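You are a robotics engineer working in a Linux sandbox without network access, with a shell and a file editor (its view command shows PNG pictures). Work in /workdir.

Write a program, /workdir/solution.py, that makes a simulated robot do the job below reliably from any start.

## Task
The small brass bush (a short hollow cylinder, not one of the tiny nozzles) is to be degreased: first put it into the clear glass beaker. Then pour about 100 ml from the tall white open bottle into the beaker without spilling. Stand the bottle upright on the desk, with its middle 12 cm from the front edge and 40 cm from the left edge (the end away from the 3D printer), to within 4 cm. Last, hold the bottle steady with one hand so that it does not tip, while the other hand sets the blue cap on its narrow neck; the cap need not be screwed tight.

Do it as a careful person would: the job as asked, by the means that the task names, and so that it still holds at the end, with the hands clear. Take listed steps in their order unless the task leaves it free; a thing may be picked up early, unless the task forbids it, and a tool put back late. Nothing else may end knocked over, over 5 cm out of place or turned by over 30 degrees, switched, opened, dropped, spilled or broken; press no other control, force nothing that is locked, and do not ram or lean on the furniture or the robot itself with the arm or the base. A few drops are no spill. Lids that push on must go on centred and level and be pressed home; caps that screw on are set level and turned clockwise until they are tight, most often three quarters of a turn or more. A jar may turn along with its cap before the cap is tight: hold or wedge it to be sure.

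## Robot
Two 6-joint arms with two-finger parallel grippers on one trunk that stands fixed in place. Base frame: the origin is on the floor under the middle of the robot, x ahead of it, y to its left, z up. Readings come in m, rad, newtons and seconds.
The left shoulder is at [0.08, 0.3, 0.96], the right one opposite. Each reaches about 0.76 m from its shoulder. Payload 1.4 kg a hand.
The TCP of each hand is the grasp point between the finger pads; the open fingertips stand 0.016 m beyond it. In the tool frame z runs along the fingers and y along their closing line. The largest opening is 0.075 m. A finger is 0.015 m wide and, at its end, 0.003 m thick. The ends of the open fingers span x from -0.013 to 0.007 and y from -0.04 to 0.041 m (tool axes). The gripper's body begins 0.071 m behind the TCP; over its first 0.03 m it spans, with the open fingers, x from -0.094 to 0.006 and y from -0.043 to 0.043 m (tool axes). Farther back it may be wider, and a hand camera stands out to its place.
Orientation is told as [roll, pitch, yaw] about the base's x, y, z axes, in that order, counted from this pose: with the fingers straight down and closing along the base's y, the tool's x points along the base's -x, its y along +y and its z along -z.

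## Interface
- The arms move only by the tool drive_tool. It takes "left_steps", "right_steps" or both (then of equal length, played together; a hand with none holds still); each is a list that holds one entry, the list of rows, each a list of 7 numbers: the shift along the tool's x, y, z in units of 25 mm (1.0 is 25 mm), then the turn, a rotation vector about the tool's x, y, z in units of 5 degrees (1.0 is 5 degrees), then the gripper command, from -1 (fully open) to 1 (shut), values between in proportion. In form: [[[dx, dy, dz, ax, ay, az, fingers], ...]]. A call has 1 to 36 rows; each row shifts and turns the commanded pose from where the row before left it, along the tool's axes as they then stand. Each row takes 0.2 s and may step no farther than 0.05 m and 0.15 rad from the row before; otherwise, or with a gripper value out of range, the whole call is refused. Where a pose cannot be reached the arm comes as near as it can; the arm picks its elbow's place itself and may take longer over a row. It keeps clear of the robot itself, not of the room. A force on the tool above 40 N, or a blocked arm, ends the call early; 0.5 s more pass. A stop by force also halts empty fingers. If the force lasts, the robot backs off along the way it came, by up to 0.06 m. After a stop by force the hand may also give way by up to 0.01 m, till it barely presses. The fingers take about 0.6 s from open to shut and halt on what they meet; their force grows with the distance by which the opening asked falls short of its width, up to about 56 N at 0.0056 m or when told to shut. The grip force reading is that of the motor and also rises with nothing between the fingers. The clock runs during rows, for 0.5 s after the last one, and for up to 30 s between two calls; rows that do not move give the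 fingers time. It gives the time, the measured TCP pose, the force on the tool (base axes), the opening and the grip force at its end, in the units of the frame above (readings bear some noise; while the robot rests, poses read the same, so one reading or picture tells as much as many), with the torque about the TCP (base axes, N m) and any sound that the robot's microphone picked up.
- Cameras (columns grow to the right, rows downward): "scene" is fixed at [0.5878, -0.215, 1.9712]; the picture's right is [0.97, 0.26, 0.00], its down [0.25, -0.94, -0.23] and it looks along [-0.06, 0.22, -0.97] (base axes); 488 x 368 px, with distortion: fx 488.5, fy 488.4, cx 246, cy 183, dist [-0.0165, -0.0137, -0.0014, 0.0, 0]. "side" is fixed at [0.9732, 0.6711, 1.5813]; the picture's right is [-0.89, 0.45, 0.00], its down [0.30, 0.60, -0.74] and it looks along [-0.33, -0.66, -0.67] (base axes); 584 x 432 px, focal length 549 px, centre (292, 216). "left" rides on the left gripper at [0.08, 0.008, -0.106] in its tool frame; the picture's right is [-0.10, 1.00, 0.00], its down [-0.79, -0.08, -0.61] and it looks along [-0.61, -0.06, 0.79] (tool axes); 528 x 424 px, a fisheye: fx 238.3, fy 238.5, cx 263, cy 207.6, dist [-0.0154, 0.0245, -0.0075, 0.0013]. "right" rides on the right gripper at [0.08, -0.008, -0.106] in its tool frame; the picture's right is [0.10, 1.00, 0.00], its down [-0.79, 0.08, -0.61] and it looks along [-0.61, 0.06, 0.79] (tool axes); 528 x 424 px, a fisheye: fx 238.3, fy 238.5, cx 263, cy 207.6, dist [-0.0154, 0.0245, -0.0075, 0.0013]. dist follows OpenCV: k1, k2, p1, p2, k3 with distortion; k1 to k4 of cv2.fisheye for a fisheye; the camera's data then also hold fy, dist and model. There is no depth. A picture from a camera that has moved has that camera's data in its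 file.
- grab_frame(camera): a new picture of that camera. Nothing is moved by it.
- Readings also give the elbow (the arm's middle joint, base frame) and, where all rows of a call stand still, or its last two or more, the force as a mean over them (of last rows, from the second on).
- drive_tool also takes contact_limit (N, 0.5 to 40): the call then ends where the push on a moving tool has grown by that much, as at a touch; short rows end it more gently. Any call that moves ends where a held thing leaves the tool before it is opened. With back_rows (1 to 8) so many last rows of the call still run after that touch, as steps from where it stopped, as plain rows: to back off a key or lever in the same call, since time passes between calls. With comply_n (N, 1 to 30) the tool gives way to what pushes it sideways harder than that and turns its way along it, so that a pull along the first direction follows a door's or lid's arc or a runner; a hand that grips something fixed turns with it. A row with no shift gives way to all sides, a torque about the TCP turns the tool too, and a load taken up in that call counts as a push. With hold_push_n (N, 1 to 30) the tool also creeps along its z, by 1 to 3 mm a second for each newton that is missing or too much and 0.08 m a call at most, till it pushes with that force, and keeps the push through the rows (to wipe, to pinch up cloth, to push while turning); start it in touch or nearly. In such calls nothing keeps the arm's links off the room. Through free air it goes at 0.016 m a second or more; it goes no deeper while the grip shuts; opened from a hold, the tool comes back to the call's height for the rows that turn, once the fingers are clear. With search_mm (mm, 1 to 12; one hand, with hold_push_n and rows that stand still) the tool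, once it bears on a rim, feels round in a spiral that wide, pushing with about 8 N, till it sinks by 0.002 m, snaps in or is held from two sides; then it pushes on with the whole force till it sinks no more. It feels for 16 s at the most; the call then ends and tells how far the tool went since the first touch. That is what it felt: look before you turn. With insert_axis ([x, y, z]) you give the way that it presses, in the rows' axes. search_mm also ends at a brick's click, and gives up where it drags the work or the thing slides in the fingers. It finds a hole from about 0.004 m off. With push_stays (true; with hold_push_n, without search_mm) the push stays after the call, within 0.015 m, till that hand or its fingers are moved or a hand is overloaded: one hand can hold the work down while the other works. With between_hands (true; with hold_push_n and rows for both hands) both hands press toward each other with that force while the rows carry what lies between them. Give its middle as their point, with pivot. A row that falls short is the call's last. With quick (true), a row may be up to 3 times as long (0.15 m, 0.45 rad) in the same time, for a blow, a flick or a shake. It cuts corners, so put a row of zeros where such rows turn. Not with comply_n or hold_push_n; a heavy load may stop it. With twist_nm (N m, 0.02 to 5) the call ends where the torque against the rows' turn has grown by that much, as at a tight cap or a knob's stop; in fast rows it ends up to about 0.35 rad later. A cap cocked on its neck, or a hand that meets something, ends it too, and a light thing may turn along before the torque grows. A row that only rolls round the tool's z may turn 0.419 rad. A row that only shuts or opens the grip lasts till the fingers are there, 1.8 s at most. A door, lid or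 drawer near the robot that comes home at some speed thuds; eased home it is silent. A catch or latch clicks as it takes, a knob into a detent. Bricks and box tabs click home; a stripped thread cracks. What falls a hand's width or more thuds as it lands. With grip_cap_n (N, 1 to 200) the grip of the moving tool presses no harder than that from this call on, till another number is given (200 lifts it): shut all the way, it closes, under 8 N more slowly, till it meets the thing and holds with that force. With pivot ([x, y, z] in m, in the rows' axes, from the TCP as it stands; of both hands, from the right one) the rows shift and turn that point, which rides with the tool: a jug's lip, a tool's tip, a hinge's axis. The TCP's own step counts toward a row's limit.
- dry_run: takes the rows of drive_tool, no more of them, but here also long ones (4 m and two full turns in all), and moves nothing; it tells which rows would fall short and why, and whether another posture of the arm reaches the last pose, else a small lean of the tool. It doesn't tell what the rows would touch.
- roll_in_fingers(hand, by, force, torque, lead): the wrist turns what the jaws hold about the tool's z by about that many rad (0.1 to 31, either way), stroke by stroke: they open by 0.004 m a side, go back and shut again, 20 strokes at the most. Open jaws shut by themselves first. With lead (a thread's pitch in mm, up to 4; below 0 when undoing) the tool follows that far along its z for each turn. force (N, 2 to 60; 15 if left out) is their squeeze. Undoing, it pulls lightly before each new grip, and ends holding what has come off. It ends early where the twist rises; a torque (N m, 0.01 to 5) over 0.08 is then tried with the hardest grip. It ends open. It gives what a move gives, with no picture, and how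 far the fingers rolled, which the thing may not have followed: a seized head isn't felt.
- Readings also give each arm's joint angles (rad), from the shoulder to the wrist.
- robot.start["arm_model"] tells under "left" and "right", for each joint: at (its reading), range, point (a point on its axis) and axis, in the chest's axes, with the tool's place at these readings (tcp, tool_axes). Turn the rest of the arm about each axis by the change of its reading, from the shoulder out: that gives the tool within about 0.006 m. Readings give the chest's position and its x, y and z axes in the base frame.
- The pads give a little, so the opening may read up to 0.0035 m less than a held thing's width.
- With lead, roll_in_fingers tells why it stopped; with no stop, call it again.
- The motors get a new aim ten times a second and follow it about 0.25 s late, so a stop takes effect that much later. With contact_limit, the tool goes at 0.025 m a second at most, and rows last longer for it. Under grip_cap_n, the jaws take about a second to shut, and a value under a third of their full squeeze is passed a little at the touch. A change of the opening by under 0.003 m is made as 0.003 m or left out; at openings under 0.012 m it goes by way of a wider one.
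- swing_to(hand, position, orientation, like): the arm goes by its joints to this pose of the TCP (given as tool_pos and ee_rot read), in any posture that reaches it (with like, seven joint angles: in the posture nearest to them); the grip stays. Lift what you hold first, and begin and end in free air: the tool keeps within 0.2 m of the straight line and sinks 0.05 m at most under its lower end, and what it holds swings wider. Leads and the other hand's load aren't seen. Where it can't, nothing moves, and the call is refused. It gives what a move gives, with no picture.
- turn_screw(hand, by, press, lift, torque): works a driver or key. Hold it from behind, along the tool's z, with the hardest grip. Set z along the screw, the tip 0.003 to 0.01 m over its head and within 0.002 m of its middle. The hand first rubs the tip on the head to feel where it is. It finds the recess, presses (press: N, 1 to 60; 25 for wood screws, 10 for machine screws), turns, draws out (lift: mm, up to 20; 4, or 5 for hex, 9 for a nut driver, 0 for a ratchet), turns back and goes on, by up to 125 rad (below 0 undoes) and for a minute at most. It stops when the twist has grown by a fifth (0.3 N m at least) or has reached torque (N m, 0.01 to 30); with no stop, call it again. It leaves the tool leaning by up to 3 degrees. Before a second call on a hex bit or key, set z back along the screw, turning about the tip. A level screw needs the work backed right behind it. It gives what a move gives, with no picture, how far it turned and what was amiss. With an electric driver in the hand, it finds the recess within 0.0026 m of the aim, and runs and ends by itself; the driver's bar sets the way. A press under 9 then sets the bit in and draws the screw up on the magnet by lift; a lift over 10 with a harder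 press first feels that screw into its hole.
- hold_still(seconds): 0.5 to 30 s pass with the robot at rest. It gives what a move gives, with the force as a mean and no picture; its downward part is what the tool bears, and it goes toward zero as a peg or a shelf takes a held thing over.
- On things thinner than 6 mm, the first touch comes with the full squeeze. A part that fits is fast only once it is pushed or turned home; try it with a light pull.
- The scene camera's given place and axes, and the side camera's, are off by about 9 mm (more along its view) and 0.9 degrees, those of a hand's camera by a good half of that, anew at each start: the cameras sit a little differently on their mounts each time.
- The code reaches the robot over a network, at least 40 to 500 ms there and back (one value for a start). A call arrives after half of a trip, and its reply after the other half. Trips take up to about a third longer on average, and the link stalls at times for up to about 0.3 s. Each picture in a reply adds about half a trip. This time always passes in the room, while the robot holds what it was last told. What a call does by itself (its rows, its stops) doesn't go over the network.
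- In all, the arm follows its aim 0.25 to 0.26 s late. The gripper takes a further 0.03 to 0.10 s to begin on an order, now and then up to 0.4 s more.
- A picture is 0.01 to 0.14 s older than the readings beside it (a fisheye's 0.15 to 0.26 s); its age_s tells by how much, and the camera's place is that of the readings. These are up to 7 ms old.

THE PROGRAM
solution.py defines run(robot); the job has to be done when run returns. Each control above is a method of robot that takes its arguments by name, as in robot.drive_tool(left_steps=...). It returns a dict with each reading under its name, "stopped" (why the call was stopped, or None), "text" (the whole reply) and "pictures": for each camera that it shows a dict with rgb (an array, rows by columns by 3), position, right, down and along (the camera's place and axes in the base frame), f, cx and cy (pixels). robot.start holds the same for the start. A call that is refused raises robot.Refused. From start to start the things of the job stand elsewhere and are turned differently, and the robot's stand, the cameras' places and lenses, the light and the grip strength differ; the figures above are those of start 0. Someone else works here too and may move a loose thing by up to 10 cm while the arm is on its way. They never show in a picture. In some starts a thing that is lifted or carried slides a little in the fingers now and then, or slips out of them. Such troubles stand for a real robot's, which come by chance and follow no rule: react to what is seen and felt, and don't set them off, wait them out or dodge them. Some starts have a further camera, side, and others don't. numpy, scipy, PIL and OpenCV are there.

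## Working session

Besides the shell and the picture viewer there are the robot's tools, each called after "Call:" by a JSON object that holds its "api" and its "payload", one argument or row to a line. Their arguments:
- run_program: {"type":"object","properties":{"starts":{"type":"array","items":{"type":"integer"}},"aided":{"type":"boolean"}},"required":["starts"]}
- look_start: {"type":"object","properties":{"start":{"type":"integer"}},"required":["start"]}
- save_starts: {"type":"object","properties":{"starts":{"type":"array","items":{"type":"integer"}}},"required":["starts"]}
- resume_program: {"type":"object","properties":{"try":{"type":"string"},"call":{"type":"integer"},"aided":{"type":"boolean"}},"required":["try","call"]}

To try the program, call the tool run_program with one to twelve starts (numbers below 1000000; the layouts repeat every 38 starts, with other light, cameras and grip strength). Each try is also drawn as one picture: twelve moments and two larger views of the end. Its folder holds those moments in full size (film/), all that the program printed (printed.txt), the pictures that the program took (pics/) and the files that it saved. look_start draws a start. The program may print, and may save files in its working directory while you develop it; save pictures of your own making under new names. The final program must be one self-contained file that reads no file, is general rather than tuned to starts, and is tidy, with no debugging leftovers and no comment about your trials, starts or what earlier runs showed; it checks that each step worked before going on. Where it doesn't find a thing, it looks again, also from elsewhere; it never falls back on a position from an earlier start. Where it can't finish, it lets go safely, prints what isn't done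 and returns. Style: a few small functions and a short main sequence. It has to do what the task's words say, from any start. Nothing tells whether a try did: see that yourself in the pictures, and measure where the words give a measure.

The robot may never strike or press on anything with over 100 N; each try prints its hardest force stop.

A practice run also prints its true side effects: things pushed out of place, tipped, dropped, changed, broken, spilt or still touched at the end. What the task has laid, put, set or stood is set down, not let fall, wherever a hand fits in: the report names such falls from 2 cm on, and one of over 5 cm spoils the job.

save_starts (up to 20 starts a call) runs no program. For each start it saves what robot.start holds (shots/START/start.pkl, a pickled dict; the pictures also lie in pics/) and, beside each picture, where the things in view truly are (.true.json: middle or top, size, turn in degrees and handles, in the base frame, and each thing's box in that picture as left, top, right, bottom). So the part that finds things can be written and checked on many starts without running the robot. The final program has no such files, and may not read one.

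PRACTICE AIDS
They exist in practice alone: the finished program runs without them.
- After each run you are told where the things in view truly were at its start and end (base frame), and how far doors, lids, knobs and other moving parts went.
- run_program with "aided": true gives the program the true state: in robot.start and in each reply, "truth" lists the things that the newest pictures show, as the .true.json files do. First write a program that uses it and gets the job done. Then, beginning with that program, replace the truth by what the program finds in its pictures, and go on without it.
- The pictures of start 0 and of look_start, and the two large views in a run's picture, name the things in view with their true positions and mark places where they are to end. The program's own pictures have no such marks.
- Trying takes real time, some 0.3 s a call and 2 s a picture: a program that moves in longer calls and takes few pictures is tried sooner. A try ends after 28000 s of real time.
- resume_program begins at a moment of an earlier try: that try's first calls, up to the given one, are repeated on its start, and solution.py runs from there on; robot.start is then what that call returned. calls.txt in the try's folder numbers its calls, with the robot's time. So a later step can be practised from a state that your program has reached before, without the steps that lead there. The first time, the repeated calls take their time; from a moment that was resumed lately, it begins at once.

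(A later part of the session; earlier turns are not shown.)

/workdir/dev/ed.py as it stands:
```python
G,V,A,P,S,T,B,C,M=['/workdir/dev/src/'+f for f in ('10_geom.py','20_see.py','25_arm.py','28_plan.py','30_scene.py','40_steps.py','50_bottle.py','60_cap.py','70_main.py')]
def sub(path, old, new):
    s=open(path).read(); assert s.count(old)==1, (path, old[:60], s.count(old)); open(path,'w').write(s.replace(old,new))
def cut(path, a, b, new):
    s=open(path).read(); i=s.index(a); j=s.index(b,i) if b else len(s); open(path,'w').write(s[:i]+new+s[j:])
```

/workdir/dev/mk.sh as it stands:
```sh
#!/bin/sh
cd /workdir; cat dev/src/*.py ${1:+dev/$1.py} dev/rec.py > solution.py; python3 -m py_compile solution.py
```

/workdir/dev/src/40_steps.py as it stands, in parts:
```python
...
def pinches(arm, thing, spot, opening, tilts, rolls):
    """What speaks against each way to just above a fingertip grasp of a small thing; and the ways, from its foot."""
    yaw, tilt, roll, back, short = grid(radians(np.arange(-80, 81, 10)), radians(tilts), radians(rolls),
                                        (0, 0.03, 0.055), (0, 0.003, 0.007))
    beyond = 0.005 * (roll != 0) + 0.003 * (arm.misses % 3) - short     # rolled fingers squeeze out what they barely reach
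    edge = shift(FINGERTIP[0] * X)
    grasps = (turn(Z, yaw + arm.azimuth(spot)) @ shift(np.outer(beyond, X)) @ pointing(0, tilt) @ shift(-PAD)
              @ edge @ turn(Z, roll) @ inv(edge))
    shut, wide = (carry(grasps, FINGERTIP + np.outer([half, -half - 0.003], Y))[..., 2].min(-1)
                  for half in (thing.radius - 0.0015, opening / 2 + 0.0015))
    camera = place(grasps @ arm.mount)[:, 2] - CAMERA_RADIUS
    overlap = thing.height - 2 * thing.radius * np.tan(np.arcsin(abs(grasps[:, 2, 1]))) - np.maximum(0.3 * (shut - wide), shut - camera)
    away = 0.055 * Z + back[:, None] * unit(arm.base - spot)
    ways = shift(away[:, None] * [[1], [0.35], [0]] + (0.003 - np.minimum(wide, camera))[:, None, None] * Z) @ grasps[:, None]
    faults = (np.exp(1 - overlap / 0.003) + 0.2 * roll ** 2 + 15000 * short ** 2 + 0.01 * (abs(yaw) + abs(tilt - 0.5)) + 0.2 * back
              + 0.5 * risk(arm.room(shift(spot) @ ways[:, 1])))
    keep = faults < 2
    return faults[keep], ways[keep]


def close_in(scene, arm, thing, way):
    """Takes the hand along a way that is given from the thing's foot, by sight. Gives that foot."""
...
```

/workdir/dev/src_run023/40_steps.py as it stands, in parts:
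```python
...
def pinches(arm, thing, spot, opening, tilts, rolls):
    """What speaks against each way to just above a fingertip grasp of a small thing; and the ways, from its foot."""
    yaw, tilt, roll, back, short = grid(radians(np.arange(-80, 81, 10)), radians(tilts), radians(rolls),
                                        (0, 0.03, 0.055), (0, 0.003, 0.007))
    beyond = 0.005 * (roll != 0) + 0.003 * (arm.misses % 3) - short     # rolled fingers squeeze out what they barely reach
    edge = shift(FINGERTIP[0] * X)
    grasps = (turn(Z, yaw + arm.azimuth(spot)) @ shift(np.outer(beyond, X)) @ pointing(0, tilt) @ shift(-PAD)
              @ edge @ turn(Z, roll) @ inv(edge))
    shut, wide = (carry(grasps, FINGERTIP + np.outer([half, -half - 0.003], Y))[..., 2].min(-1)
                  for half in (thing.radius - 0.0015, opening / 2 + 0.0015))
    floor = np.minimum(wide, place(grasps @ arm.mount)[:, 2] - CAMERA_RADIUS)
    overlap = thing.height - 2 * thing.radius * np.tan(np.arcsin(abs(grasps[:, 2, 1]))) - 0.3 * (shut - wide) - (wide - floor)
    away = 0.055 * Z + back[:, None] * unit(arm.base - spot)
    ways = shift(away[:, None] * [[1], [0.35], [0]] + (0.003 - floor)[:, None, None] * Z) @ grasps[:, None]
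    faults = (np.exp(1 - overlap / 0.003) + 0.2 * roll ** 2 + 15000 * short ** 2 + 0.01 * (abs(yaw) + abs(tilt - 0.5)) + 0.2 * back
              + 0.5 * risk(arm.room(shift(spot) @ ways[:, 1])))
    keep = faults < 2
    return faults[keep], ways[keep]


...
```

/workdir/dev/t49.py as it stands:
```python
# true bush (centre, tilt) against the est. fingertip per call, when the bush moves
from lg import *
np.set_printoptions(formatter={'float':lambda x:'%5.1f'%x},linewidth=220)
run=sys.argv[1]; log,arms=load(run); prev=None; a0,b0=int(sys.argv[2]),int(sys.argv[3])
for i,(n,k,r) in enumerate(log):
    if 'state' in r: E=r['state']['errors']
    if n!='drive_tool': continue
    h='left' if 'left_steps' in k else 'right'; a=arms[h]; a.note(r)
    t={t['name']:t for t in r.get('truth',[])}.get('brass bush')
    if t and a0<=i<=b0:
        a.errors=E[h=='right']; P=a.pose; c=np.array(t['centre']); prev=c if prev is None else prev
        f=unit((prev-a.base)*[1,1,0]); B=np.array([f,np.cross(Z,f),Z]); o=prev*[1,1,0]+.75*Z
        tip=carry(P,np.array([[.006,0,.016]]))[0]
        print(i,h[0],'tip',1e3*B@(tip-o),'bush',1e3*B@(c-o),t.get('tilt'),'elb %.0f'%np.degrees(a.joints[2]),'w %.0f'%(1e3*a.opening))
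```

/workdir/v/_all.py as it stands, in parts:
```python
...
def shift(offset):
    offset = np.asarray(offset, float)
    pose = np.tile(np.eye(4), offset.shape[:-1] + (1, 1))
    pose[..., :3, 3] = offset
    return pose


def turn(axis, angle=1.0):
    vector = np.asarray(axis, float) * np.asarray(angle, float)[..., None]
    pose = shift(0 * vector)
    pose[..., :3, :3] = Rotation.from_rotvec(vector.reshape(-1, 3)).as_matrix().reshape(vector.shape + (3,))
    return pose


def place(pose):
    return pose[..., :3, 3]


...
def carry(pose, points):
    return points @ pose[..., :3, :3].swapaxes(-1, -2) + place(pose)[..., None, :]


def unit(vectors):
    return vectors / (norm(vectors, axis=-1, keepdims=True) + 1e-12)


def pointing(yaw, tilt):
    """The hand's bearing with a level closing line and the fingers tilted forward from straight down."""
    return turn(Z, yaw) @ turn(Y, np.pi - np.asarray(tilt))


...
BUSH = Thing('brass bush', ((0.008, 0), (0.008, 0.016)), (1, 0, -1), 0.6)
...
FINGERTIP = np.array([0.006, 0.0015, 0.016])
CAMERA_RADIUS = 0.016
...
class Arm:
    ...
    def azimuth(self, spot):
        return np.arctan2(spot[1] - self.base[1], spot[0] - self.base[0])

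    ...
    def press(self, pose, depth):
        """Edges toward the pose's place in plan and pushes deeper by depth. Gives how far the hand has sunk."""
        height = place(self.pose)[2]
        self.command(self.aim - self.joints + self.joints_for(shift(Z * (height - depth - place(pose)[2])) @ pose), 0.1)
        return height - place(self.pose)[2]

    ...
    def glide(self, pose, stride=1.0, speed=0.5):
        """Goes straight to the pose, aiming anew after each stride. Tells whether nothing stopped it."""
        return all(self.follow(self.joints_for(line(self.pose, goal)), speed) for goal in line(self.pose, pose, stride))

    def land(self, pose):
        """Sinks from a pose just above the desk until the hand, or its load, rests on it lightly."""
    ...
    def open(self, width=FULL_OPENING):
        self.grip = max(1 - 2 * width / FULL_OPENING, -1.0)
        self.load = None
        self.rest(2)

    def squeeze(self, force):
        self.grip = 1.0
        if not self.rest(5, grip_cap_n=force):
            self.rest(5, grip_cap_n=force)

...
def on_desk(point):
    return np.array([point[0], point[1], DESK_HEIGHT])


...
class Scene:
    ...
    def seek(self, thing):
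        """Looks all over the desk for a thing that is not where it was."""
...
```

```bash
cd /workdir/dev && python3 t49.py 025_start51 44 66 | head -24; for s in 51 63 68 152; do echo == $s; grep "draw\|SETBACK\|MOVED\|plan_bush" ../runs/025_start$s/dbg.txt | sed 's/np.float64//g' | cut -c1-150 | head -16; done
```

```text
45 l tip [-24.4  12.1  59.2] bush [  0.0   0.0   8.0] 0 elb 72 w 0
46 l tip [-15.8  11.9  48.5] bush [  0.0   0.0   8.0] 0 elb 68 w 0
47 l tip [ -7.5  12.4  36.1] bush [  0.0   0.0   8.0] 0 elb 63 w 0
48 l tip [ -7.4  12.5  36.2] bush [  0.0   0.0   8.0] 0 elb 63 w 0
50 l tip [ -0.9  12.9  30.8] bush [  0.0   0.0   8.0] 0 elb 60 w 0
51 l tip [  4.8  16.2  22.8] bush [  0.0   0.0   8.0] 0 elb 56 w 0
52 l tip [  4.9  15.9  16.6] bush [  0.0   0.0   8.0] 0 elb 55 w 0
53 l tip [  6.3  15.5  15.4] bush [  0.0   0.0   8.0] 0 elb 54 w 0
54 l tip [  2.9  15.9  16.2] bush [  0.0   0.0   8.0] 0 elb 58 w 0
55 l tip [-16.6  16.1   1.3] bush [  0.0   0.0   8.0] 0 elb 64 w 0
56 l tip [-17.9  15.5   1.4] bush [  0.0   0.0   8.0] 0 elb 66 w 0
57 l tip [-24.8  15.1   1.9] bush [  0.0   0.0   8.0] 0 elb 70 w 0
58 l tip [-32.2  15.6   2.2] bush [  0.0   0.0   8.0] 0 elb 73 w 0
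59 l tip [-40.7  15.0   2.7] bush [  0.0   0.0   8.0] 0 elb 77 w 0
60 l tip [-41.4  15.5  39.2] bush [  0.0   0.0   8.0] 0 elb 79 w 0
61 l tip [-41.6  16.2  38.8] bush [  0.0   0.0   8.0] 0 elb 79 w 30
62 l tip [-43.0  16.6 211.4] bush [  0.0   0.0   8.0] 0 elb 72 w 30
63 l tip [-537.9 101.0 264.6] bush [  0.0   0.0   8.0] 0 elb 104 w 30
64 l tip [-538.9 100.7 264.3] bush [  0.0   0.0   8.0] 0 elb 104 w 0
65 l tip [-82.4  15.7  69.9] bush [  0.0   0.0   8.0] 0 elb 91 w 0
66 l tip [-82.4  15.6  70.0] bush [  0.0   0.0   8.0] 0 elb 91 w 0
== 51
  draw [2.6, (-0.19)] ('left', array([-30, 59, 90]), array([-0.042, 0.015, -0.003]))
SETBACK the bush had to be drawn nearer
  draw [2.6, (-0.21)] ('left', array([-19, 59, 90]), array([-0.042, 0.015, -0.003]))
  MOVED brass bush [0.041 -0.016 0.002]
SETBACK the brass bush is not where it was
  draw [(0.02), (-0.18)] ('left', array([-10, 56, -90]), array([-0.042, 0.015, -0.003]))
SETBACK the bush had to be drawn nearer
  draw [(-0.58)] None
  plan_bush -0.18 left 0.04 yaw,tilt,roll [-20 50 -0] z 0.0179 elbow [65 57 50]
  MOVED brass bush [0.037 -0.014 0]
SETBACK the brass bush is not where it was
  draw [(-0.04)] None
  plan_bush 0.36 left 0.03 yaw,tilt,roll [-30 58 30] z 0.0235 elbow [70 53 37]
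== 63
  draw [2.6, (0.12), (0.17), (0.14), (1.01), (0.36), (inf), (inf), (inf), (inf), (inf)] ('left', array([-20, 59, -90]), array([-0.044, 0.008, -0.003])
SETBACK the bush had to be drawn nearer
  draw [2.6, (0.15), (0.18), (0.41), (0.2), (0.27), (inf), (inf), (inf), (inf), (inf)] ('left', array([-10, 53, -90]), array([-0.044, 0.008, -0.003]))
  MOVED brass bush [0.039 -0.009 0.003]
SETBACK the brass bush is not where it was
  draw [(0.19), (0.15), (0.21), (0.2), (1.19), (0.43), (inf), (inf), (inf), (inf), (inf)] ('left', array([-20, 59, -90]), array([-0.044, 0.008, -0.003
SETBACK the bush had to be drawn nearer
  draw [(-0.29)] None
  plan_bush 0.11 left 0.04 yaw,tilt,roll [-21 48 -0] z 0.0182 elbow [74 60 48]
  MOVED brass bush [0.041 -0.005 0.002]
SETBACK the brass bush is not where it was
  draw [(0.39), (0.16), (0.22), (0.21), (1.14), (0.52), (inf), (inf), (inf), (inf), (inf)] ('left', array([-20, 62, -90]), array([-0.044, 0.008, -0.00
SETBACK the bush had to be drawn nearer
  draw [(-0.26)] None
  plan_bush 0.14 left 0.04 yaw,tilt,roll [-20 48 0] z 0.0182 elbow [61 52 45]
== 68
  draw [2.6, (0.83), (0.89), (0.89), (1.66), (1.81), (inf), (inf), (inf), (inf), (inf)] ('left', array([-25, 62, 90]), array([-0.043, 0.012, -0.003]))
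SETBACK the brass bush is not reached
  draw [2.6, (0.81), (0.87), (0.87), (1.66), (1.86), (inf), (inf), (inf), (inf), (inf)] ('left', array([-26, 62, 90]), array([-0.043, 0.012, -0.003]))
  MOVED brass bush [0.091 0.004 0.002]
SETBACK the brass bush is not where it was
  draw [2.6, (inf), (inf), (inf), (inf), (inf), (inf), (inf), (inf), (inf), (inf)] None
== 152
  draw [2.6, (0.06), (-0.09)] ('left', array([-12, 50, -90]), array([-0.04, -0.021, -0.003]))
SETBACK the bush had to be drawn nearer
  draw [2.6, (0.04), (-0.12)] ('left', array([-15, 44, -90]), array([-0.041, -0.019, -0.003]))
  MOVED brass bush [0.039 0.018 0]
SETBACK the brass bush is not where it was
  draw [(-0.29)] None
  plan_bush 0.11 left 0.03 yaw,tilt,roll [-33 56 20] z 0.0217 elbow [70 53 38]
```

```bash
cd /workdir && sed -n '/draw/,/SETBACK/p' runs/025_start51/dbg.txt | head -24 | cut -c1-120; cd dev; python3 lg.py 025_start51 calls 50 56 | cut -c1-170; python3 lg.py 025_start51 pics 10,11,12 1; python3 t49.py 025_start63 50 64 | head -14;  python3 t49.py 025_start152 50 62 | head -14
```

```text
  draw [2.6, np.float64(-0.19)] ('left', array([-30, 59, 90]), array([-0.042, 0.015, -0.003]))
  pic 10 (call 42) left
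    watch brass bush 1.0 0.89 [-1 2.2 2.4]
  pic 11 (call 44) left
    glance brass bush 1.0 0.87 [-1.5 2.2 2.1] elbow 76.0
  at [-0.6 -0.1 1.2]
  pic 12 (call 49) left
    glance brass bush 0.96 0.73 [0.9 3.6 -0.1] elbow 63.0
  at [0 0.6 1.3]
  land [-0 0.3 -4.8] elbow 55.0
  land [1.2 -0.5 -6]
  drag [-2.1 1.1 -5.6]
  drag [-19.8 7.8 -19.6]
  drag [-21.5 7.7 -19.8]
  drag [-28.2 9.8 -19.6]
  drag [-35 12.8 -19.2]
  drag [-43.2 15.2 -18.8]
SETBACK the bush had to be drawn nearer
  draw [2.6, np.float64(-0.21)] ('left', array([-19, 59, 90]), array([-0.042, 0.015, -0.003]))
  pic 13 (call 67) left
    find brass bush 0.07 1.0 [0.04 -0.018 0]
    watch brass bush 1.0 0.88 [40.7 -16.4 1.8]
  MOVED brass bush [0.041 -0.016 0.002]
SETBACK the brass bush is not where it was
50 l t99.3 n2 d [  2.4  -2.5   7.6] p [727.6  66.1 789.0] q [-22  73  60 -13   7  96] f [-9  3  3] w0.0 
51 l t100.4 n2 d [  3.5  -3.6   8.4] p [734.2  67.1 780.9] q [-21  76  56 -12   7  97] f [-12   4   4] w0.0 
52 l t101.5 n2 d [ -0.8  -5.5   3.4] p [734.1  66.8 774.9] q [-21  77  55 -12   7  97] f [-3  1  1] w0.0 
53 l t102.5 n2 d [ -0.4  -3.5   2.2] p [735.4  66.0 773.6] q [-21  77  54 -12   7  97] f [-7  3  4] w0.0 
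54 l t105.4 n11 d [ -1.7  -4.7  -7.0] p [732.0  67.6 774.0] q [-21  76  58 -16   7  97] f [ 7 -4 -2] w0.0 
55 l t108.5 n12 d [ -2.9  -6.9 -10.5] p [714.3  74.4 760.1] q [-21  74  64 -16   7  97] f [ 7 -3 -5] w0.0 
56 l t111.1 n10 d [ -0.9  -0.9  -0.7] p [712.7  74.3 759.8] q [-21  74  66 -19   7  96] f [ 5 -3 -2] w0.0 
50 l tip [ -8.9 -13.7  34.4] bush [  0.0   0.0   8.0] 0 elb 54 w 0
51 l tip [ -9.1 -13.1  34.1] bush [  0.0   0.0   8.0] 0 elb 55 w 0
52 l tip [ -9.7 -14.0  33.8] bush [  0.0   0.0   8.0] 0 elb 55 w 0
53 l tip [ -9.6 -13.7  34.3] bush [  0.0   0.0   8.0] 0 elb 55 w 0
55 l tip [ -3.1 -13.0  30.5] bush [  0.0   0.0   8.0] 0 elb 51 w 0
56 l tip [  3.3 -12.7  25.0] bush [  0.0   0.0   8.0] 0 elb 46 w 0
57 l tip [  3.0 -15.7  21.0] bush [  0.0   0.0   8.0] 0 elb 45 w 0
58 l tip [  4.5 -13.2  25.6] bush [  0.0   0.0   8.0] 0 elb 45 w 0
59 l tip [  2.4 -15.3  19.1] bush [  0.0   0.0   8.0] 0 elb 46 w 0
60 l tip [  2.4 -13.7  20.0] bush [  0.0   0.0   8.0] 0 elb 45 w 0
61 l tip [  4.4 -15.0  21.5] bush [  0.0   0.0   8.0] 0 elb 44 w 0
62 l tip [  4.5 -14.0  20.2] bush [  0.0   0.0   8.0] 0 elb 44 w 0
63 l tip [ -0.0 -12.7  19.7] bush [  0.0   0.0   8.0] 0 elb 50 w 0
64 l tip [-17.5 -15.7   7.4] bush [  0.0   0.0   8.0] 0 elb 56 w 0
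50 l tip [ -7.3 -12.9  36.5] bush [  0.0   0.0   8.0] 0 elb 57 w 0
52 l tip [ -1.4 -13.4  30.5] bush [  0.0   0.0   8.0] 0 elb 53 w 0
53 l tip [  2.5 -13.7  25.1] bush [  0.0   0.0   8.0] 0 elb 50 w 0
54 l tip [  5.1 -13.0  23.6] bush [  0.0   0.0   8.0] 0 elb 49 w 0
55 l tip [  4.6 -14.1  19.1] bush [  0.0   0.0   8.0] 0 elb 50 w 0
56 l tip [  4.9 -13.8  19.0] bush [  0.0   0.0   8.0] 0 elb 49 w 0
57 l tip [  3.4 -16.5  19.4] bush [  0.0   0.0   8.0] 0 elb 53 w 0
58 l tip [-18.5 -25.3   4.2] bush [ -1.0  -0.2   8.0] 0 elb 58 w 0
59 l tip [-15.1 -27.3   4.9] bush [ -1.0  -0.2   8.0] 0 elb 59 w 0
60 l tip [-16.5 -29.6   4.2] bush [ -1.0  -0.2   8.0] 0 elb 63 w 0
61 l tip [-25.2 -35.4   4.2] bush [ -1.0  -0.2   8.0] 0 elb 67 w 0
62 l tip [-30.2 -39.8   4.2] bush [ -1.0  -0.2   8.0] 0 elb 69 w 0
```

View /workdir/v/a.png

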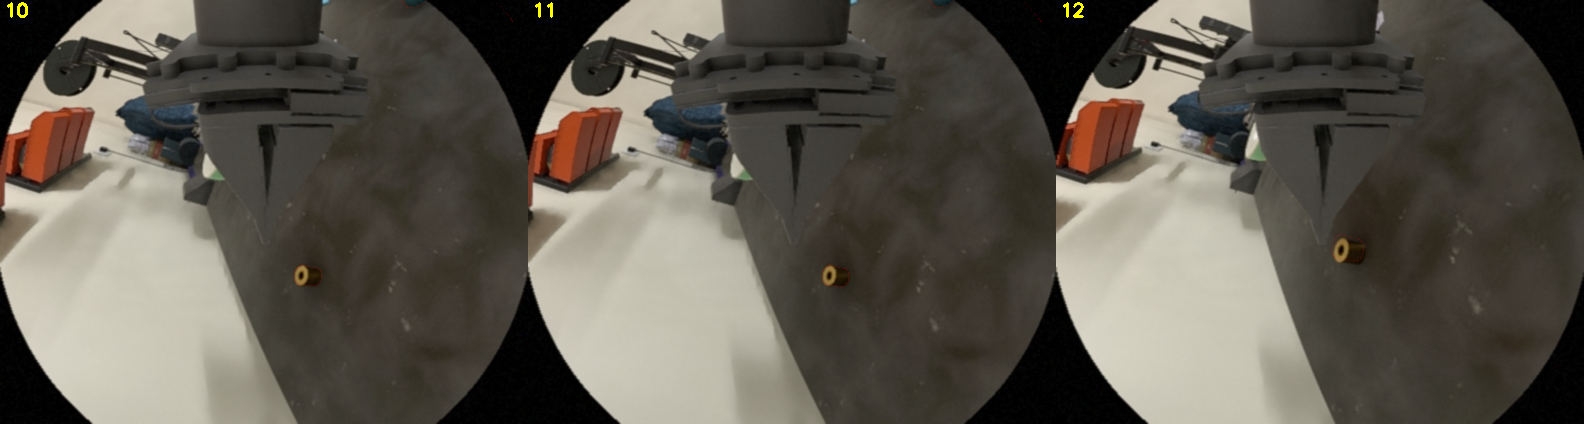

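```bash
cd /workdir && cp dev/src_run023/40_steps.py dev/src/40_steps.py && python3 - <<'E'
import sys; sys.path.insert(0,'dev')
from ed import *
sub(T,"overlap = thing.height - 2 * thing.radius * np.tan(np.arcsin(abs(grasps[:, 2, 1]))) - 0.3 * (shut - wide) - (wide - floor)",
"overlap = thing.height - 2 * thing.radius * np.tan(np.arcsin(abs(grasps[:, 2, 1]))) - np.maximum(0.3 * (shut - wide), shut - camera)")
sub(T,"    floor = np.minimum(wide, place(grasps @ arm.mount)[:, 2] - CAMERA_RADIUS)\n","    camera = place(grasps @ arm.mount)[:, 2] - CAMERA_RADIUS\n")
sub(T,"(0.003 - floor)[:, None, None]","(0.003 - np.minimum(wide, camera))[:, None, None]")
E
cat > dev/x22.py <<'E'

# grasp experiments with strongly rolled hands
def one(scene, arm, roll, tilt, f, opening=0.03, staged=True):
    spot=scene.spots[BUSH]; corner=shift(FINGERTIP*[1,0,1])
    G=turn(Z,arm.azimuth(spot)-radians(10)*arm.side)@pointing(0,radians(tilt))@turn(Z,radians(roll)*arm.side)@inv(corner)
    ahead=unit(np.cross(G[:3,1],Z)); ahead*=np.sign(ahead@G[:3,2])
    G=shift(-f*ahead)@G
    low=lambda h: carry(G,FINGERTIP+np.outer([h,-h-.003],Y))[:,2].min()
    cam=place(G@arm.mount)[2]-CAMERA_RADIUS; wide=low(opening/2+.0015); shut=low(.0065)
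    away=.055*Z+.03*unit(arm.base-spot)
    way=shift(np.outer([1,.35,0],away)+(.003-min(wide,cam))*Z)@G
    arm.open(opening)
    foot=close_in(scene,arm,BUSH,way)
    arm.land(shift(foot)@way[-1])
    if staged:
        arm.open(.023); arm.press(shift(foot)@way[-1],.003)
    arm.squeeze(20); P=arm.pose; w=arm.opening
    arm.glide(shift(.015*Z)@P); w2=arm.opening
    print('GRASP roll %d tilt %d f %.0f cam-shut %.1f w %.1f %.1f'%(roll,tilt,1e3*f,1e3*(cam-shut),1e3*w,1e3*w2))
    arm.glide(shift(.002*Z)@P,speed=.3); arm.open(opening); arm.glide(shift(foot)@way[0]); scene.spots[BUSH]=on_desk(foot)
def experiment(scene):
    arm=min(scene.arms,key=lambda a:norm(a.base-scene.spots[BUSH]))
    for roll,tilt,f in ((35,60,-.002),(35,60,.001),(40,61,-.002),(40,61,.001),(40,61,-.005),(40,63,-.002),(45,63,-.002),(45,63,.001),(50,65,-.002)):
        for _ in range(3):
            try:
                if BUSH not in scene.spots: scene.seek(BUSH)
                one(scene,arm,roll,tilt,f); break
            except Setback as s: print('sb',s)
STEPS=((experiment,'x'),)
E
sh dev/mk.sh x22 && timeout 500 python3 dev/mock.py 0 2>&1 | tail -12 | cut -c1-200
```

```text
  grip brass bush [-5.958 -2.202 15.96]
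GRASP roll 40 tilt 61 f -5 cam-shut 2.6 w 15.0 15.0
  grip brass bush [-8.613 0.4741 15.9]
GRASP roll 40 tilt 63 f -2 cam-shut -1.9 w 15.0 15.0
  grip brass bush [-8.581 -0.07552 16.36]
GRASP roll 45 tilt 63 f -2 cam-shut 2.9 w 15.0 15.0
  grip brass bush [-10.66 2.138 16.36]
GRASP roll 45 tilt 63 f 1 cam-shut 2.9 w 15.0 15.0
  grip brass bush [-9.085 -0.1102 16.66]
GRASP roll 50 tilt 65 f -2 cam-shut 3.6 w 15.0 15.0
The job is done.
mock 0 calls 211 pics 41 cpu 54 | bush in False ml 0 goal off 57 seated False held [None, None]
```

Call:
{"api": "run_program", "payload": {
  "starts": [122,146,154,178],
  "aided": true
}}

```text
start 122: the program ran to its end; ended at 426 s after 333 calls; force stops 0; side effects: none; picture: runs/026_start122/film.png
truly, at the start (base frame, m): brass bush middle [0.715, -0.087, 0.758], turned -162.0 degrees; lab beaker middle [0.475, -0.045, 0.797], turned 28.0 degrees; alcohol bottle middle [0.479, -0.252, 0.827], turned -172.0 degrees; black desk top top [0.65, -0.13, 0.75], turned -90.0 degrees; alcohol bottle cap middle [0.42, -0.131, 0.758], turned -90.0 degrees; sticky note middle [0.412, -0.334, 0.754], its own corners [[0.371, -0.3, 0.753], [0.377, -0.375, 0.753], [0.452, -0.369, 0.754], [0.446, -0.294, 0.754]], 100% lying open; sticky note pad middle [0.411, -0.335, 0.751], turned -85.0 degrees; rubber grommet middle [0.48, 0.373, 0.753], turned 0.0 degrees; pennant key tag middle [0.508, 0.158, 0.753], turned -137.0 degrees; spray button middle [0.578, -0.44, 0.858], slid to -0.0 (shut 0.0, open 0.004); pencil middle [0.577, -0.374, 0.754], turned -108.0 degrees; spray bottle middle [0.578, -0.44, 0.798], turned -142.0 degrees; printed test tower middle [0.636, -0.388, 0.871], turned -82.0 degrees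; nozzle packet middle [0.618, -0.202, 0.757], turned -140.0 degrees; pennant key tag middle [0.6, 0.137, 0.753], turned -142.0 degrees; spray cap middle [0.406, -0.578, 0.764], turned -90.0 degrees
truly, at the end (base frame, m): brass bush middle [0.945, -0.406, 0.758], turned 114.0 degrees; lab beaker middle [0.475, -0.045, 0.797], turned 28.0 degrees; alcohol bottle middle [0.479, -0.252, 0.827], turned -172.0 degrees; black desk top top [0.65, -0.13, 0.75], turned -90.0 degrees; alcohol bottle cap middle [0.42, -0.131, 0.758], turned -90.0 degrees; sticky note middle [0.412, -0.334, 0.754], its own corners [[0.371, -0.3, 0.753], [0.377, -0.375, 0.753], [0.452, -0.369, 0.754], [0.446, -0.294, 0.754]], 100% lying open; sticky note pad middle [0.411, -0.335, 0.751], turned -85.0 degrees; rubber grommet middle [0.48, 0.373, 0.753], turned 0.0 degrees; spray button middle [0.578, -0.44, 0.858], slid to -0.0 (shut 0.0, open 0.004); spray cap middle [0.406, -0.578, 0.764], turned -90.0 degrees; taped box flap middle [0.523, 0.587, 0.878], turned to 238.0 degrees (shut 0.0, open 255.0); pennant key tag middle [0.508, 0.158, 0.753], turned -137.0 degrees; spray bottle middle [0.578, -0.44, 0.798], turned -142.0 degrees; printed test tower middle [0.636, -0.388, 0.871], turned -82.0 degrees; print head lead middle [0.616, -0.559, 1.046]; pencil middle [0.577, -0.374, 0.754], turned -108.0 degrees
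truly, parts that move: spray button slides from 0 (shut) to 4 (open) mm: -0 at the start, -0 to -0 on the way, -0 at the end; gantry end stop slides from 0 (shut) to 2 (open) mm: -0 at the start, -0 to -0 on the way, -0 at the end; head end stop slides from 0 (shut) to 2 (open) mm: -0 at the start, -0 to -0 on the way, -0 at the end; taped box flap turns from 0 (shut) to 255 (open) degrees: 238 at the start, 238 to 238 on the way, 238 at the end; right box flap turns from 0 (shut) to 255 (open) degrees: 246 at the start, 246 to 246 on the way, 246 at the end
GRASP roll 35 tilt 60 f -2 cam-shut 1.3 w 0.0 0.0
GRASP roll 35 tilt 60 f 1 cam-shut 1.3 w 0.0 0.0
sb the brass bush is not where it was
GRASP roll 40 tilt 61 f -2 cam-shut 3.3 w 14.7 14.7
GRASP roll 40 tilt 61 f 1 cam-shut 3.3 w 0.0 0.0
sb the brass bush is not where it was
GRASP roll 40 tilt 61 f -5 cam-shut 3.3 w 0.0 0.0
GRASP roll 40 tilt 63 f -2 cam-shut -1.2 w 0.0 0.0
GRASP roll 45 tilt 63 f -2 cam-shut 3.6 w 0.0 0.0
sb the brass bush is not where it was
GRASP roll 45 tilt 63 f 1 cam-shut 3.6 w 0.0 0.0
sb the brass bush is not where it was
GRASP roll 50 tilt 65 f -2 cam-shut 4.2 w 0.0 0.0
The job is done.

start 146: the program ran to its end; ended at 418 s after 349 calls; force stops 0; side effects: none; picture: runs/026_start146/film.png
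truly, at the start (base frame, m): brass bush middle [0.737, 0.118, 0.758], turned 102.0 degrees; lab beaker middle [0.646, -0.043, 0.797], turned 74.0 degrees; alcohol bottle middle [0.544, -0.253, 0.827], turned 171.0 degrees; black desk top top [0.7, -0.08, 0.75], turned -90.0 degrees; alcohol bottle cap middle [0.557, -0.02, 0.758], turned -90.0 degrees; sticky note middle [0.462, -0.284, 0.754], its own corners [[0.421, -0.25, 0.753], [0.427, -0.325, 0.753], [0.502, -0.319, 0.754], [0.496, -0.244, 0.754]], 100% lying open; sticky note pad middle [0.461, -0.285, 0.751], turned -85.0 degrees; rubber grommet middle [0.53, 0.423, 0.753], turned 0.0 degrees; pennant key tag middle [0.558, 0.208, 0.753], turned -137.0 degrees; spray button middle [0.628, -0.39, 0.858], slid to -0.0 (shut 0.0, open 0.004); spray cap middle [0.456, -0.528, 0.764], turned -90.0 degrees; spray bottle middle [0.628, -0.39, 0.798], turned -142.0 degrees; pencil middle [0.627, -0.324, 0.754], turned -108.0 degrees; printed test tower middle [0.686, -0.338, 0.871], turned -82.0 degrees; pennant key tag middle [0.65, 0.187, 0.753], turned -142.0 degrees; nozzle packet middle [0.668, -0.152, 0.757], turned -140.0 degrees
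truly, at the end (base frame, m): brass bush middle [0.848, 0.188, 0.758], turned 39.0 degrees; lab beaker middle [0.646, -0.043, 0.797], turned 74.0 degrees; alcohol bottle middle [0.544, -0.253, 0.827], turned 171.0 degrees; black desk top top [0.7, -0.08, 0.75], turned -90.0 degrees; alcohol bottle cap middle [0.557, -0.02, 0.758], turned -90.0 degrees; sticky note middle [0.462, -0.284, 0.754], its own corners [[0.421, -0.25, 0.753], [0.427, -0.325, 0.753], [0.502, -0.319, 0.754], [0.496, -0.244, 0.754]], 100% lying open; next sticky note middle [0.462, -0.284, 0.753], its own corners [[0.421, -0.25, 0.753], [0.427, -0.325, 0.753], [0.502, -0.319, 0.753], [0.496, -0.244, 0.753]], 100% lying open; sticky note pad middle [0.461, -0.285, 0.751], turned -85.0 degrees; spray cap middle [0.456, -0.528, 0.764], turned -90.0 degrees; rubber grommet middle [0.53, 0.423, 0.753], turned 0.0 degrees; spray button middle [0.628, -0.39, 0.858], slid to -0.0 (shut 0.0, open 0.004); pennant key tag middle [0.558, 0.208, 0.753], turned -137.0 degrees; print head lead middle [0.666, -0.509, 1.046]; spray bottle middle [0.628, -0.39, 0.798], turned -142.0 degrees
truly, parts that move: spray button slides from 0 (shut) to 4 (open) mm: -0 at the start, -0 to -0 on the way, -0 at the end; head end stop slides from 0 (shut) to 2 (open) mm: -0 at the start, -0 to -0 on the way, -0 at the end; gantry end stop slides from 0 (shut) to 2 (open) mm: -0 at the start, -0 to -0 on the way, -0 at the end; print head slides from 0 (shut) to 170 (open) mm: 0 at the start, 0 to 0 on the way, 0 at the end; right box flap turns from 0 (shut) to 255 (open) degrees: 246 at the start, 246 to 246 on the way, 246 at the end
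GRASP roll 35 tilt 60 f -2 cam-shut 0.1 w 14.9 14.9
GRASP roll 35 tilt 60 f 1 cam-shut 0.1 w 14.9 14.9
  [call 113 drive_tool stopped: stopped in row 1 (left hand): the held thing left the tool; the commanded pose is now the measured one]
GRASP roll 40 tilt 61 f -2 cam-shut 2.2 w 0.0 0.0
sb the brass bush is not where it was
GRASP roll 40 tilt 61 f 1 cam-shut 2.2 w 0.0 0.0
sb the brass bush is not where it was
GRASP roll 40 tilt 61 f -5 cam-shut 2.2 w 0.6 0.6
sb the brass bush is not where it was
GRASP roll 40 tilt 63 f -2 cam-shut -2.3 w 0.0 0.0
GRASP roll 45 tilt 63 f -2 cam-shut 2.5 w 0.0 0.0
GRASP roll 45 tilt 63 f 1 cam-shut 2.5 w 0.0 0.0
GRASP roll 50 tilt 65 f -2 cam-shut 3.1 w 0.0 0.0
The job is done.

start 154: the program ran to its end; ended at 378 s after 314 calls; force stops 0; side effects: none; picture: runs/026_start154/film.png
truly, at the start (base frame, m): brass bush middle [0.701, 0.031, 0.758], turned 16.0 degrees; lab beaker middle [0.435, 0.0, 0.797], turned -8.0 degrees; alcohol bottle middle [0.318, -0.111, 0.827], turned -48.0 degrees; black desk top top [0.55, -0.13, 0.75], turned -90.0 degrees; alcohol bottle cap middle [0.403, -0.07, 0.758], turned -90.0 degrees; rubber grommet middle [0.38, 0.373, 0.753], turned 0.0 degrees; sticky note middle [0.312, -0.334, 0.754], its own corners [[0.271, -0.3, 0.753], [0.277, -0.375, 0.753], [0.352, -0.369, 0.754], [0.346, -0.294, 0.754]], 100% lying open; spray button middle [0.478, -0.44, 0.858], slid to -0.0 (shut 0.0, open 0.004); sticky note pad middle [0.311, -0.335, 0.751], turned -85.0 degrees; printed test tower middle [0.536, -0.388, 0.871], turned -82.0 degrees; pencil middle [0.477, -0.374, 0.754], turned -108.0 degrees; spray bottle middle [0.478, -0.44, 0.798], turned -142.0 degrees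; pennant key tag middle [0.408, 0.158, 0.753], turned -137.0 degrees; nozzle packet middle [0.518, -0.202, 0.757], turned -140.0 degrees; pennant key tag middle [0.5, 0.137, 0.753], turned -142.0 degrees; right box flap middle [0.598, 0.423, 0.862], turned to 246.0 degrees (shut 0.0, open 255.0)
truly, at the end (base frame, m): brass bush middle [0.787, 0.109, 0.758], turned -16.0 degrees; lab beaker middle [0.435, 0.0, 0.797], turned -8.0 degrees; alcohol bottle middle [0.318, -0.111, 0.827], turned -48.0 degrees; black desk top top [0.55, -0.13, 0.75], turned -90.0 degrees; alcohol bottle cap middle [0.403, -0.07, 0.758], turned -90.0 degrees; sticky note middle [0.312, -0.334, 0.754], its own corners [[0.271, -0.3, 0.753], [0.277, -0.375, 0.753], [0.352, -0.369, 0.754], [0.346, -0.294, 0.754]], 100% lying open; next sticky note middle [0.312, -0.334, 0.753], its own corners [[0.271, -0.3, 0.753], [0.277, -0.375, 0.753], [0.352, -0.369, 0.753], [0.346, -0.294, 0.753]], 100% lying open; sticky note pad middle [0.311, -0.335, 0.751], turned -85.0 degrees; spray button middle [0.478, -0.44, 0.858], slid to -0.0 (shut 0.0, open 0.004); rubber grommet middle [0.38, 0.373, 0.753], turned 0.0 degrees; printed test tower middle [0.536, -0.388, 0.871], turned -82.0 degrees; spray bottle middle [0.478, -0.44, 0.798], turned -142.0 degrees; taped box flap middle [0.423, 0.587, 0.878], turned to 238.0 degrees (shut 0.0, open 255.0); print head lead middle [0.516, -0.559, 1.046]; pencil middle [0.477, -0.374, 0.754], turned -108.0 degrees; pennant key tag middle [0.408, 0.158, 0.753], turned -137.0 degrees
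truly, parts that move: spray button slides from 0 (shut) to 4 (open) mm: -0 at the start, -0 to -0 on the way, -0 at the end; right box flap turns from 0 (shut) to 255 (open) degrees: 246 at the start, 246 to 246 on the way, 246 at the end; gantry end stop slides from 0 (shut) to 2 (open) mm: -0 at the start, -0 to -0 on the way, -0 at the end; head end stop slides from 0 (shut) to 2 (open) mm: -0 at the start, -0 to -0 on the way, -0 at the end; taped box flap turns from 0 (shut) to 255 (open) degrees: 238 at the start, 238 to 238 on the way, 238 at the end
GRASP roll 35 tilt 60 f -2 cam-shut 0.5 w 15.0 15.0
GRASP roll 35 tilt 60 f 1 cam-shut 0.5 w 14.8 14.8
GRASP roll 40 tilt 61 f -2 cam-shut 2.6 w 15.5 15.0
GRASP roll 40 tilt 61 f 1 cam-shut 2.6 w 16.0 15.0
GRASP roll 40 tilt 61 f -5 cam-shut 2.6 w 0.0 0.0
  [call 215 drive_tool stopped: stopped in row 1 (left hand): the held thing left the tool; the commanded pose is now the measured one]
GRASP roll 40 tilt 63 f -2 cam-shut -2.0 w 0.0 0.0
GRASP roll 45 tilt 63 f -2 cam-shut 2.8 w 0.0 0.0
sb the brass bush is not where it was
GRASP roll 45 tilt 63 f 1 cam-shut 2.8 w 0.0 0.0
sb the brass bush is not where it was
GRASP roll 50 tilt 65 f -2 cam-shut 3.5 w 0.0 0.0
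The job is done.

start 178: the program ran to its end; ended at 352 s after 308 calls; force stops 0; side effects: brass bush on the floor; picture: runs/026_start178/film.png
truly, at the start (base frame, m): brass bush middle [0.719, 0.12, 0.758], turned 138.0 degrees; lab beaker middle [0.327, 0.133, 0.797], turned -51.0 degrees; alcohol bottle middle [0.341, -0.122, 0.827], turned 134.0 degrees; black desk top top [0.55, -0.03, 0.75], turned -90.0 degrees; alcohol bottle cap middle [0.371, 0.03, 0.758], turned -90.0 degrees; spray button middle [0.478, -0.34, 0.858], slid to -0.0 (shut 0.0, open 0.004); spray bottle middle [0.478, -0.34, 0.798], turned -142.0 degrees; pennant key tag middle [0.408, 0.258, 0.753], turned -137.0 degrees; printed test tower middle [0.536, -0.288, 0.871], turned -82.0 degrees; pencil middle [0.477, -0.274, 0.754], turned -108.0 degrees; sticky note middle [0.312, -0.234, 0.754], its own corners [[0.271, -0.2, 0.753], [0.277, -0.275, 0.753], [0.352, -0.269, 0.754], [0.346, -0.194, 0.754]], 100% lying open; sticky note pad middle [0.311, -0.235, 0.751], turned -85.0 degrees; pennant key tag middle [0.5, 0.237, 0.753], turned -142.0 degrees; head end stop middle [0.505, -0.481, 0.942], slid to -0.0 (shut 0.0, open 0.002); rubber grommet middle [0.38, 0.473, 0.753], turned 0.0 degrees; spray cap middle [0.306, -0.478, 0.764], turned -90.0 degrees
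truly, at the end (base frame, m): brass bush middle [0.899, 0.222, 0.008], turned -80.0 degrees; lab beaker middle [0.327, 0.133, 0.797], turned -51.0 degrees; alcohol bottle middle [0.341, -0.122, 0.827], turned 134.0 degrees; black desk top top [0.55, -0.03, 0.75], turned -90.0 degrees; alcohol bottle cap middle [0.371, 0.03, 0.758], turned -90.0 degrees; spray button middle [0.478, -0.34, 0.858], slid to -0.0 (shut 0.0, open 0.004); print head lead middle [0.516, -0.459, 1.046]; sticky note middle [0.312, -0.234, 0.754], its own corners [[0.271, -0.2, 0.753], [0.277, -0.275, 0.753], [0.352, -0.269, 0.754], [0.346, -0.194, 0.754]], 100% lying open; sticky note pad middle [0.311, -0.235, 0.751], turned -85.0 degrees; spray cap middle [0.306, -0.478, 0.764], turned -90.0 degrees; print head middle [0.488, -0.528, 0.925], slid to 0.0 (shut 0.0, open 0.17); spray bottle middle [0.478, -0.34, 0.798], turned -142.0 degrees; printed test tower middle [0.536, -0.288, 0.871], turned -82.0 degrees; pennant key tag middle [0.408, 0.258, 0.753], turned -137.0 degrees; rubber grommet middle [0.38, 0.473, 0.753], turned 0.0 degrees; pencil middle [0.477, -0.274, 0.754], turned -108.0 degrees
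truly, parts that move: spray button slides from 0 (shut) to 4 (open) mm: -0 at the start, -0 to -0 on the way, -0 at the end; head end stop slides from 0 (shut) to 2 (open) mm: -0 at the start, -0 to -0 on the way, -0 at the end; print head slides from 0 (shut) to 170 (open) mm: 0 at the start, 0 to 0 on the way, 0 at the end; gantry end stop slides from 0 (shut) to 2 (open) mm: -0 at the start, -0 to -0 on the way, -0 at the end; right box flap turns from 0 (shut) to 255 (open) degrees: 246 at the start, 246 to 246 on the way, 246 at the end
sb the brass bush is not reached
sb the brass bush is not where it was
GRASP roll 35 tilt 60 f -2 cam-shut 0.4 w 15.8 15.2
GRASP roll 35 tilt 60 f 1 cam-shut 0.4 w 0.7 0.7
  [call 133 drive_tool stopped: stopped in row 5 (left hand): the held thing left the tool; the commanded pose is now the measured one]
GRASP roll 40 tilt 61 f -2 cam-shut 2.5 w 15.2 0.0
GRASP roll 40 tilt 61 f 1 cam-shut 2.5 w 15.6 15.6
  [call 159 drive_tool stopped: stopped in row 1 (left hand): the held thing left the tool; the commanded pose is now the measured one]
GRASP roll 40 tilt 61 f -5 cam-shut 2.5 w 0.0 0.0
  [call 214 drive_tool stopped: stopped in row 5 (left hand): the held thing left the tool; the commanded pose is now the measured one]
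GRASP roll 40 tilt 63 f -2 cam-shut -2.0 w 0.0 0.0
GRASP roll 45 tilt 63 f -2 cam-shut 2.7 w 0.0 0.0
GRASP roll 45 tilt 63 f 1 cam-shut 2.7 w 0.0 0.0
sb the brass bush is not where it was
GRASP roll 50 tilt 65 f -2 cam-shut 3.5 w 0.0 0.0
The job is done.
```

```bash
cd /workdir/dev && python3 t25.py 026_start122 026_start146 026_start154 026_start178 2>&1 | grep -v " 4[45].0\] \| 50.0\] \|-4[45].0\] \|-50.0\] " | cut -c5-150 | head -30
```

```text
122 70 r [ 27.0  61.0 -35.0] elb 74 bush f,l [ -4.7  -4.5] low,cam z [  4.2   6.2] w 0.0 moved f,l,z [  5.2  -9.5   0.0] 0
122 102 r [ 28.0  60.0 -35.0] elb 72 bush f,l [  1.6  -1.1] low,cam z [ -2.0   1.5] w 0.0 moved f,l,z [ 12.2   6.0   0.0] 0
122 137 r [ 28.0  61.0 -40.0] elb 67 bush f,l [ -2.5  -3.0] low,cam z [ -0.7   4.8] w 14.7 moved f,l,z [  4.1   3.5   4.0] 33
122 167 r [ 28.0  61.0 -40.0] elb 64 bush f,l [ -0.5   0.6] low,cam z [ -1.1   4.7] w 0.0 moved f,l,z [ 15.0   9.1   0.0] 0
122 199 r [ 28.0  62.0 -40.0] elb 52 bush f,l [-10.0  -3.0] low,cam z [  3.6   8.1] w 0.0 moved f,l,z [  1.6  -7.7   0.0] 0
122 230 r [ 28.0  64.0 -41.0] elb 57 bush f,l [ -6.3  -4.3] low,cam z [  8.7   8.2] w 0.0 moved f,l,z [  2.0  -9.0   0.0] 0
122 257 r [ 28.0  64.0 -46.0] elb 54 bush f,l [ -8.3  -2.4] low,cam z [  4.2   9.1] w 0.0 moved f,l,z [ -0.7 -14.3   0.0] 0
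146 58 l [-25.0  61.0  35.0] elb 63 bush f,l [ -3.4   0.9] low,cam z [  1.3   2.8] w 14.9 moved f,l,z [  1.3  -0.5   3.0] 32
146 86 l [-25.0  60.0  35.0] elb 62 bush f,l [ -0.7  -1.0] low,cam z [  1.0   2.7] w 14.9 moved f,l,z [  3.5  -2.8   3.0] 31
146 113 l [-24.0  62.0  40.0] elb 58 bush f,l [ -3.7  -2.8] low,cam z [  0.8   4.7] w 0.0 moved f,l,z [ -1.1  19.3   0.0] 0
146 114 l [-25.0  62.0  40.0] elb 58 bush f,l [ -6.1  18.4] low,cam z [  8.5   5.3] w 0.0 moved f,l,z [  0.0   0.0   0.0] 0
146 144 l [-23.0  61.0  40.0] elb 58 bush f,l [  1.1  -3.9] low,cam z [  1.6   5.9] w 0.0 moved f,l,z [ 13.9 -12.6   0.0] 90
146 174 l [-24.0  61.0  40.0] elb 47 bush f,l [ -2.2   0.5] low,cam z [  1.0   6.0] w 0.6 moved f,l,z [ 44.9  81.9   0.0] 90
146 221 l [-17.0  63.0  40.0] elb 30 bush f,l [ 42.0   2.7] low,cam z [  5.3   5.6] w 0.0 moved f,l,z [  0.0   0.0   0.0] 90
154 63 l [-33.0  60.0  35.0] elb 64 bush f,l [ -4.2   1.7] low,cam z [ -0.3   2.4] w 15.0 moved f,l,z [  2.8  -0.6   3.0] 26
154 96 l [-33.0  60.0  35.0] elb 64 bush f,l [ -1.7  -0.7] low,cam z [ -0.5   1.7] w 14.8 moved f,l,z [  6.1   1.6   3.0] 30
154 124 l [-32.0  62.0  40.0] elb 59 bush f,l [ -5.2   0.1] low,cam z [ -0.1   3.9] w 15.5 moved f,l,z [  4.2   2.7   2.0] 22
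154 153 l [-32.0  62.0  40.0] elb 57 bush f,l [ -3.0  -0.6] low,cam z [  0.2   4.0] w 16.0 moved f,l,z [  3.1   0.7   2.0] 18
154 187 l [-31.0  61.0  40.0] elb 49 bush f,l [ -7.2   2.4] low,cam z [  0.6   5.5] w 0.0 moved f,l,z [ -3.3   7.4   0.0] 0
154 215 l [-30.0  63.0  40.0] elb 57 bush f,l [ -4.7  -1.4] low,cam z [  0.3   0.3] w 0.0 moved f,l,z [  1.8  12.7   0.0] 0
154 216 l [-31.0  64.0  40.0] elb 57 bush f,l [ -3.0  13.7] low,cam z [  4.6  -2.3] w 0.0 moved f,l,z [  0.0   0.0   0.0] 0
178 80 l [-24.0  61.0  35.0] elb 103 bush f,l [ -2.7   1.4] low,cam z [  1.5   3.1] w 15.8 moved f,l,z [  2.6  -1.0   2.0] 17
178 108 l [-25.0  61.0  35.0] elb 103 bush f,l [  0.2  -1.4] low,cam z [  1.1   2.9] w 0.7 moved f,l,z [ 14.5   4.4   0.0] 0
178 132 l [-24.0  62.0  40.0] elb 99 bush f,l [ -2.1  -1.7] low,cam z [  1.3   5.4] w 15.2 moved f,l,z [  3.3   2.5   2.0] 17
178 157 l [-24.0  62.0  40.0] elb 98 bush f,l [  0.4   0.1] low,cam z [  1.8   5.1] w 15.6 moved f,l,z [  5.4   0.2   2.0] 19
178 186 l [-23.0  62.0  40.0] elb 96 bush f,l [ -4.7   0.1] low,cam z [  0.9   5.2] w 0.0 moved f,l,z [ -0.9   7.2   0.0] 0
178 214 l [-22.0  64.0  40.0] elb 98 bush f,l [ -3.2   0.5] low,cam z [  1.5   1.1] w 0.0 moved f,l,z [  0.2   7.6   0.0] 0
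178 215 l [-23.0  65.0  41.0] elb 98 bush f,l [ -8.1   9.3] low,cam z [ 14.9   5.1] w 0.0 moved f,l,z [  0.0   0.0   0.0] 0
```

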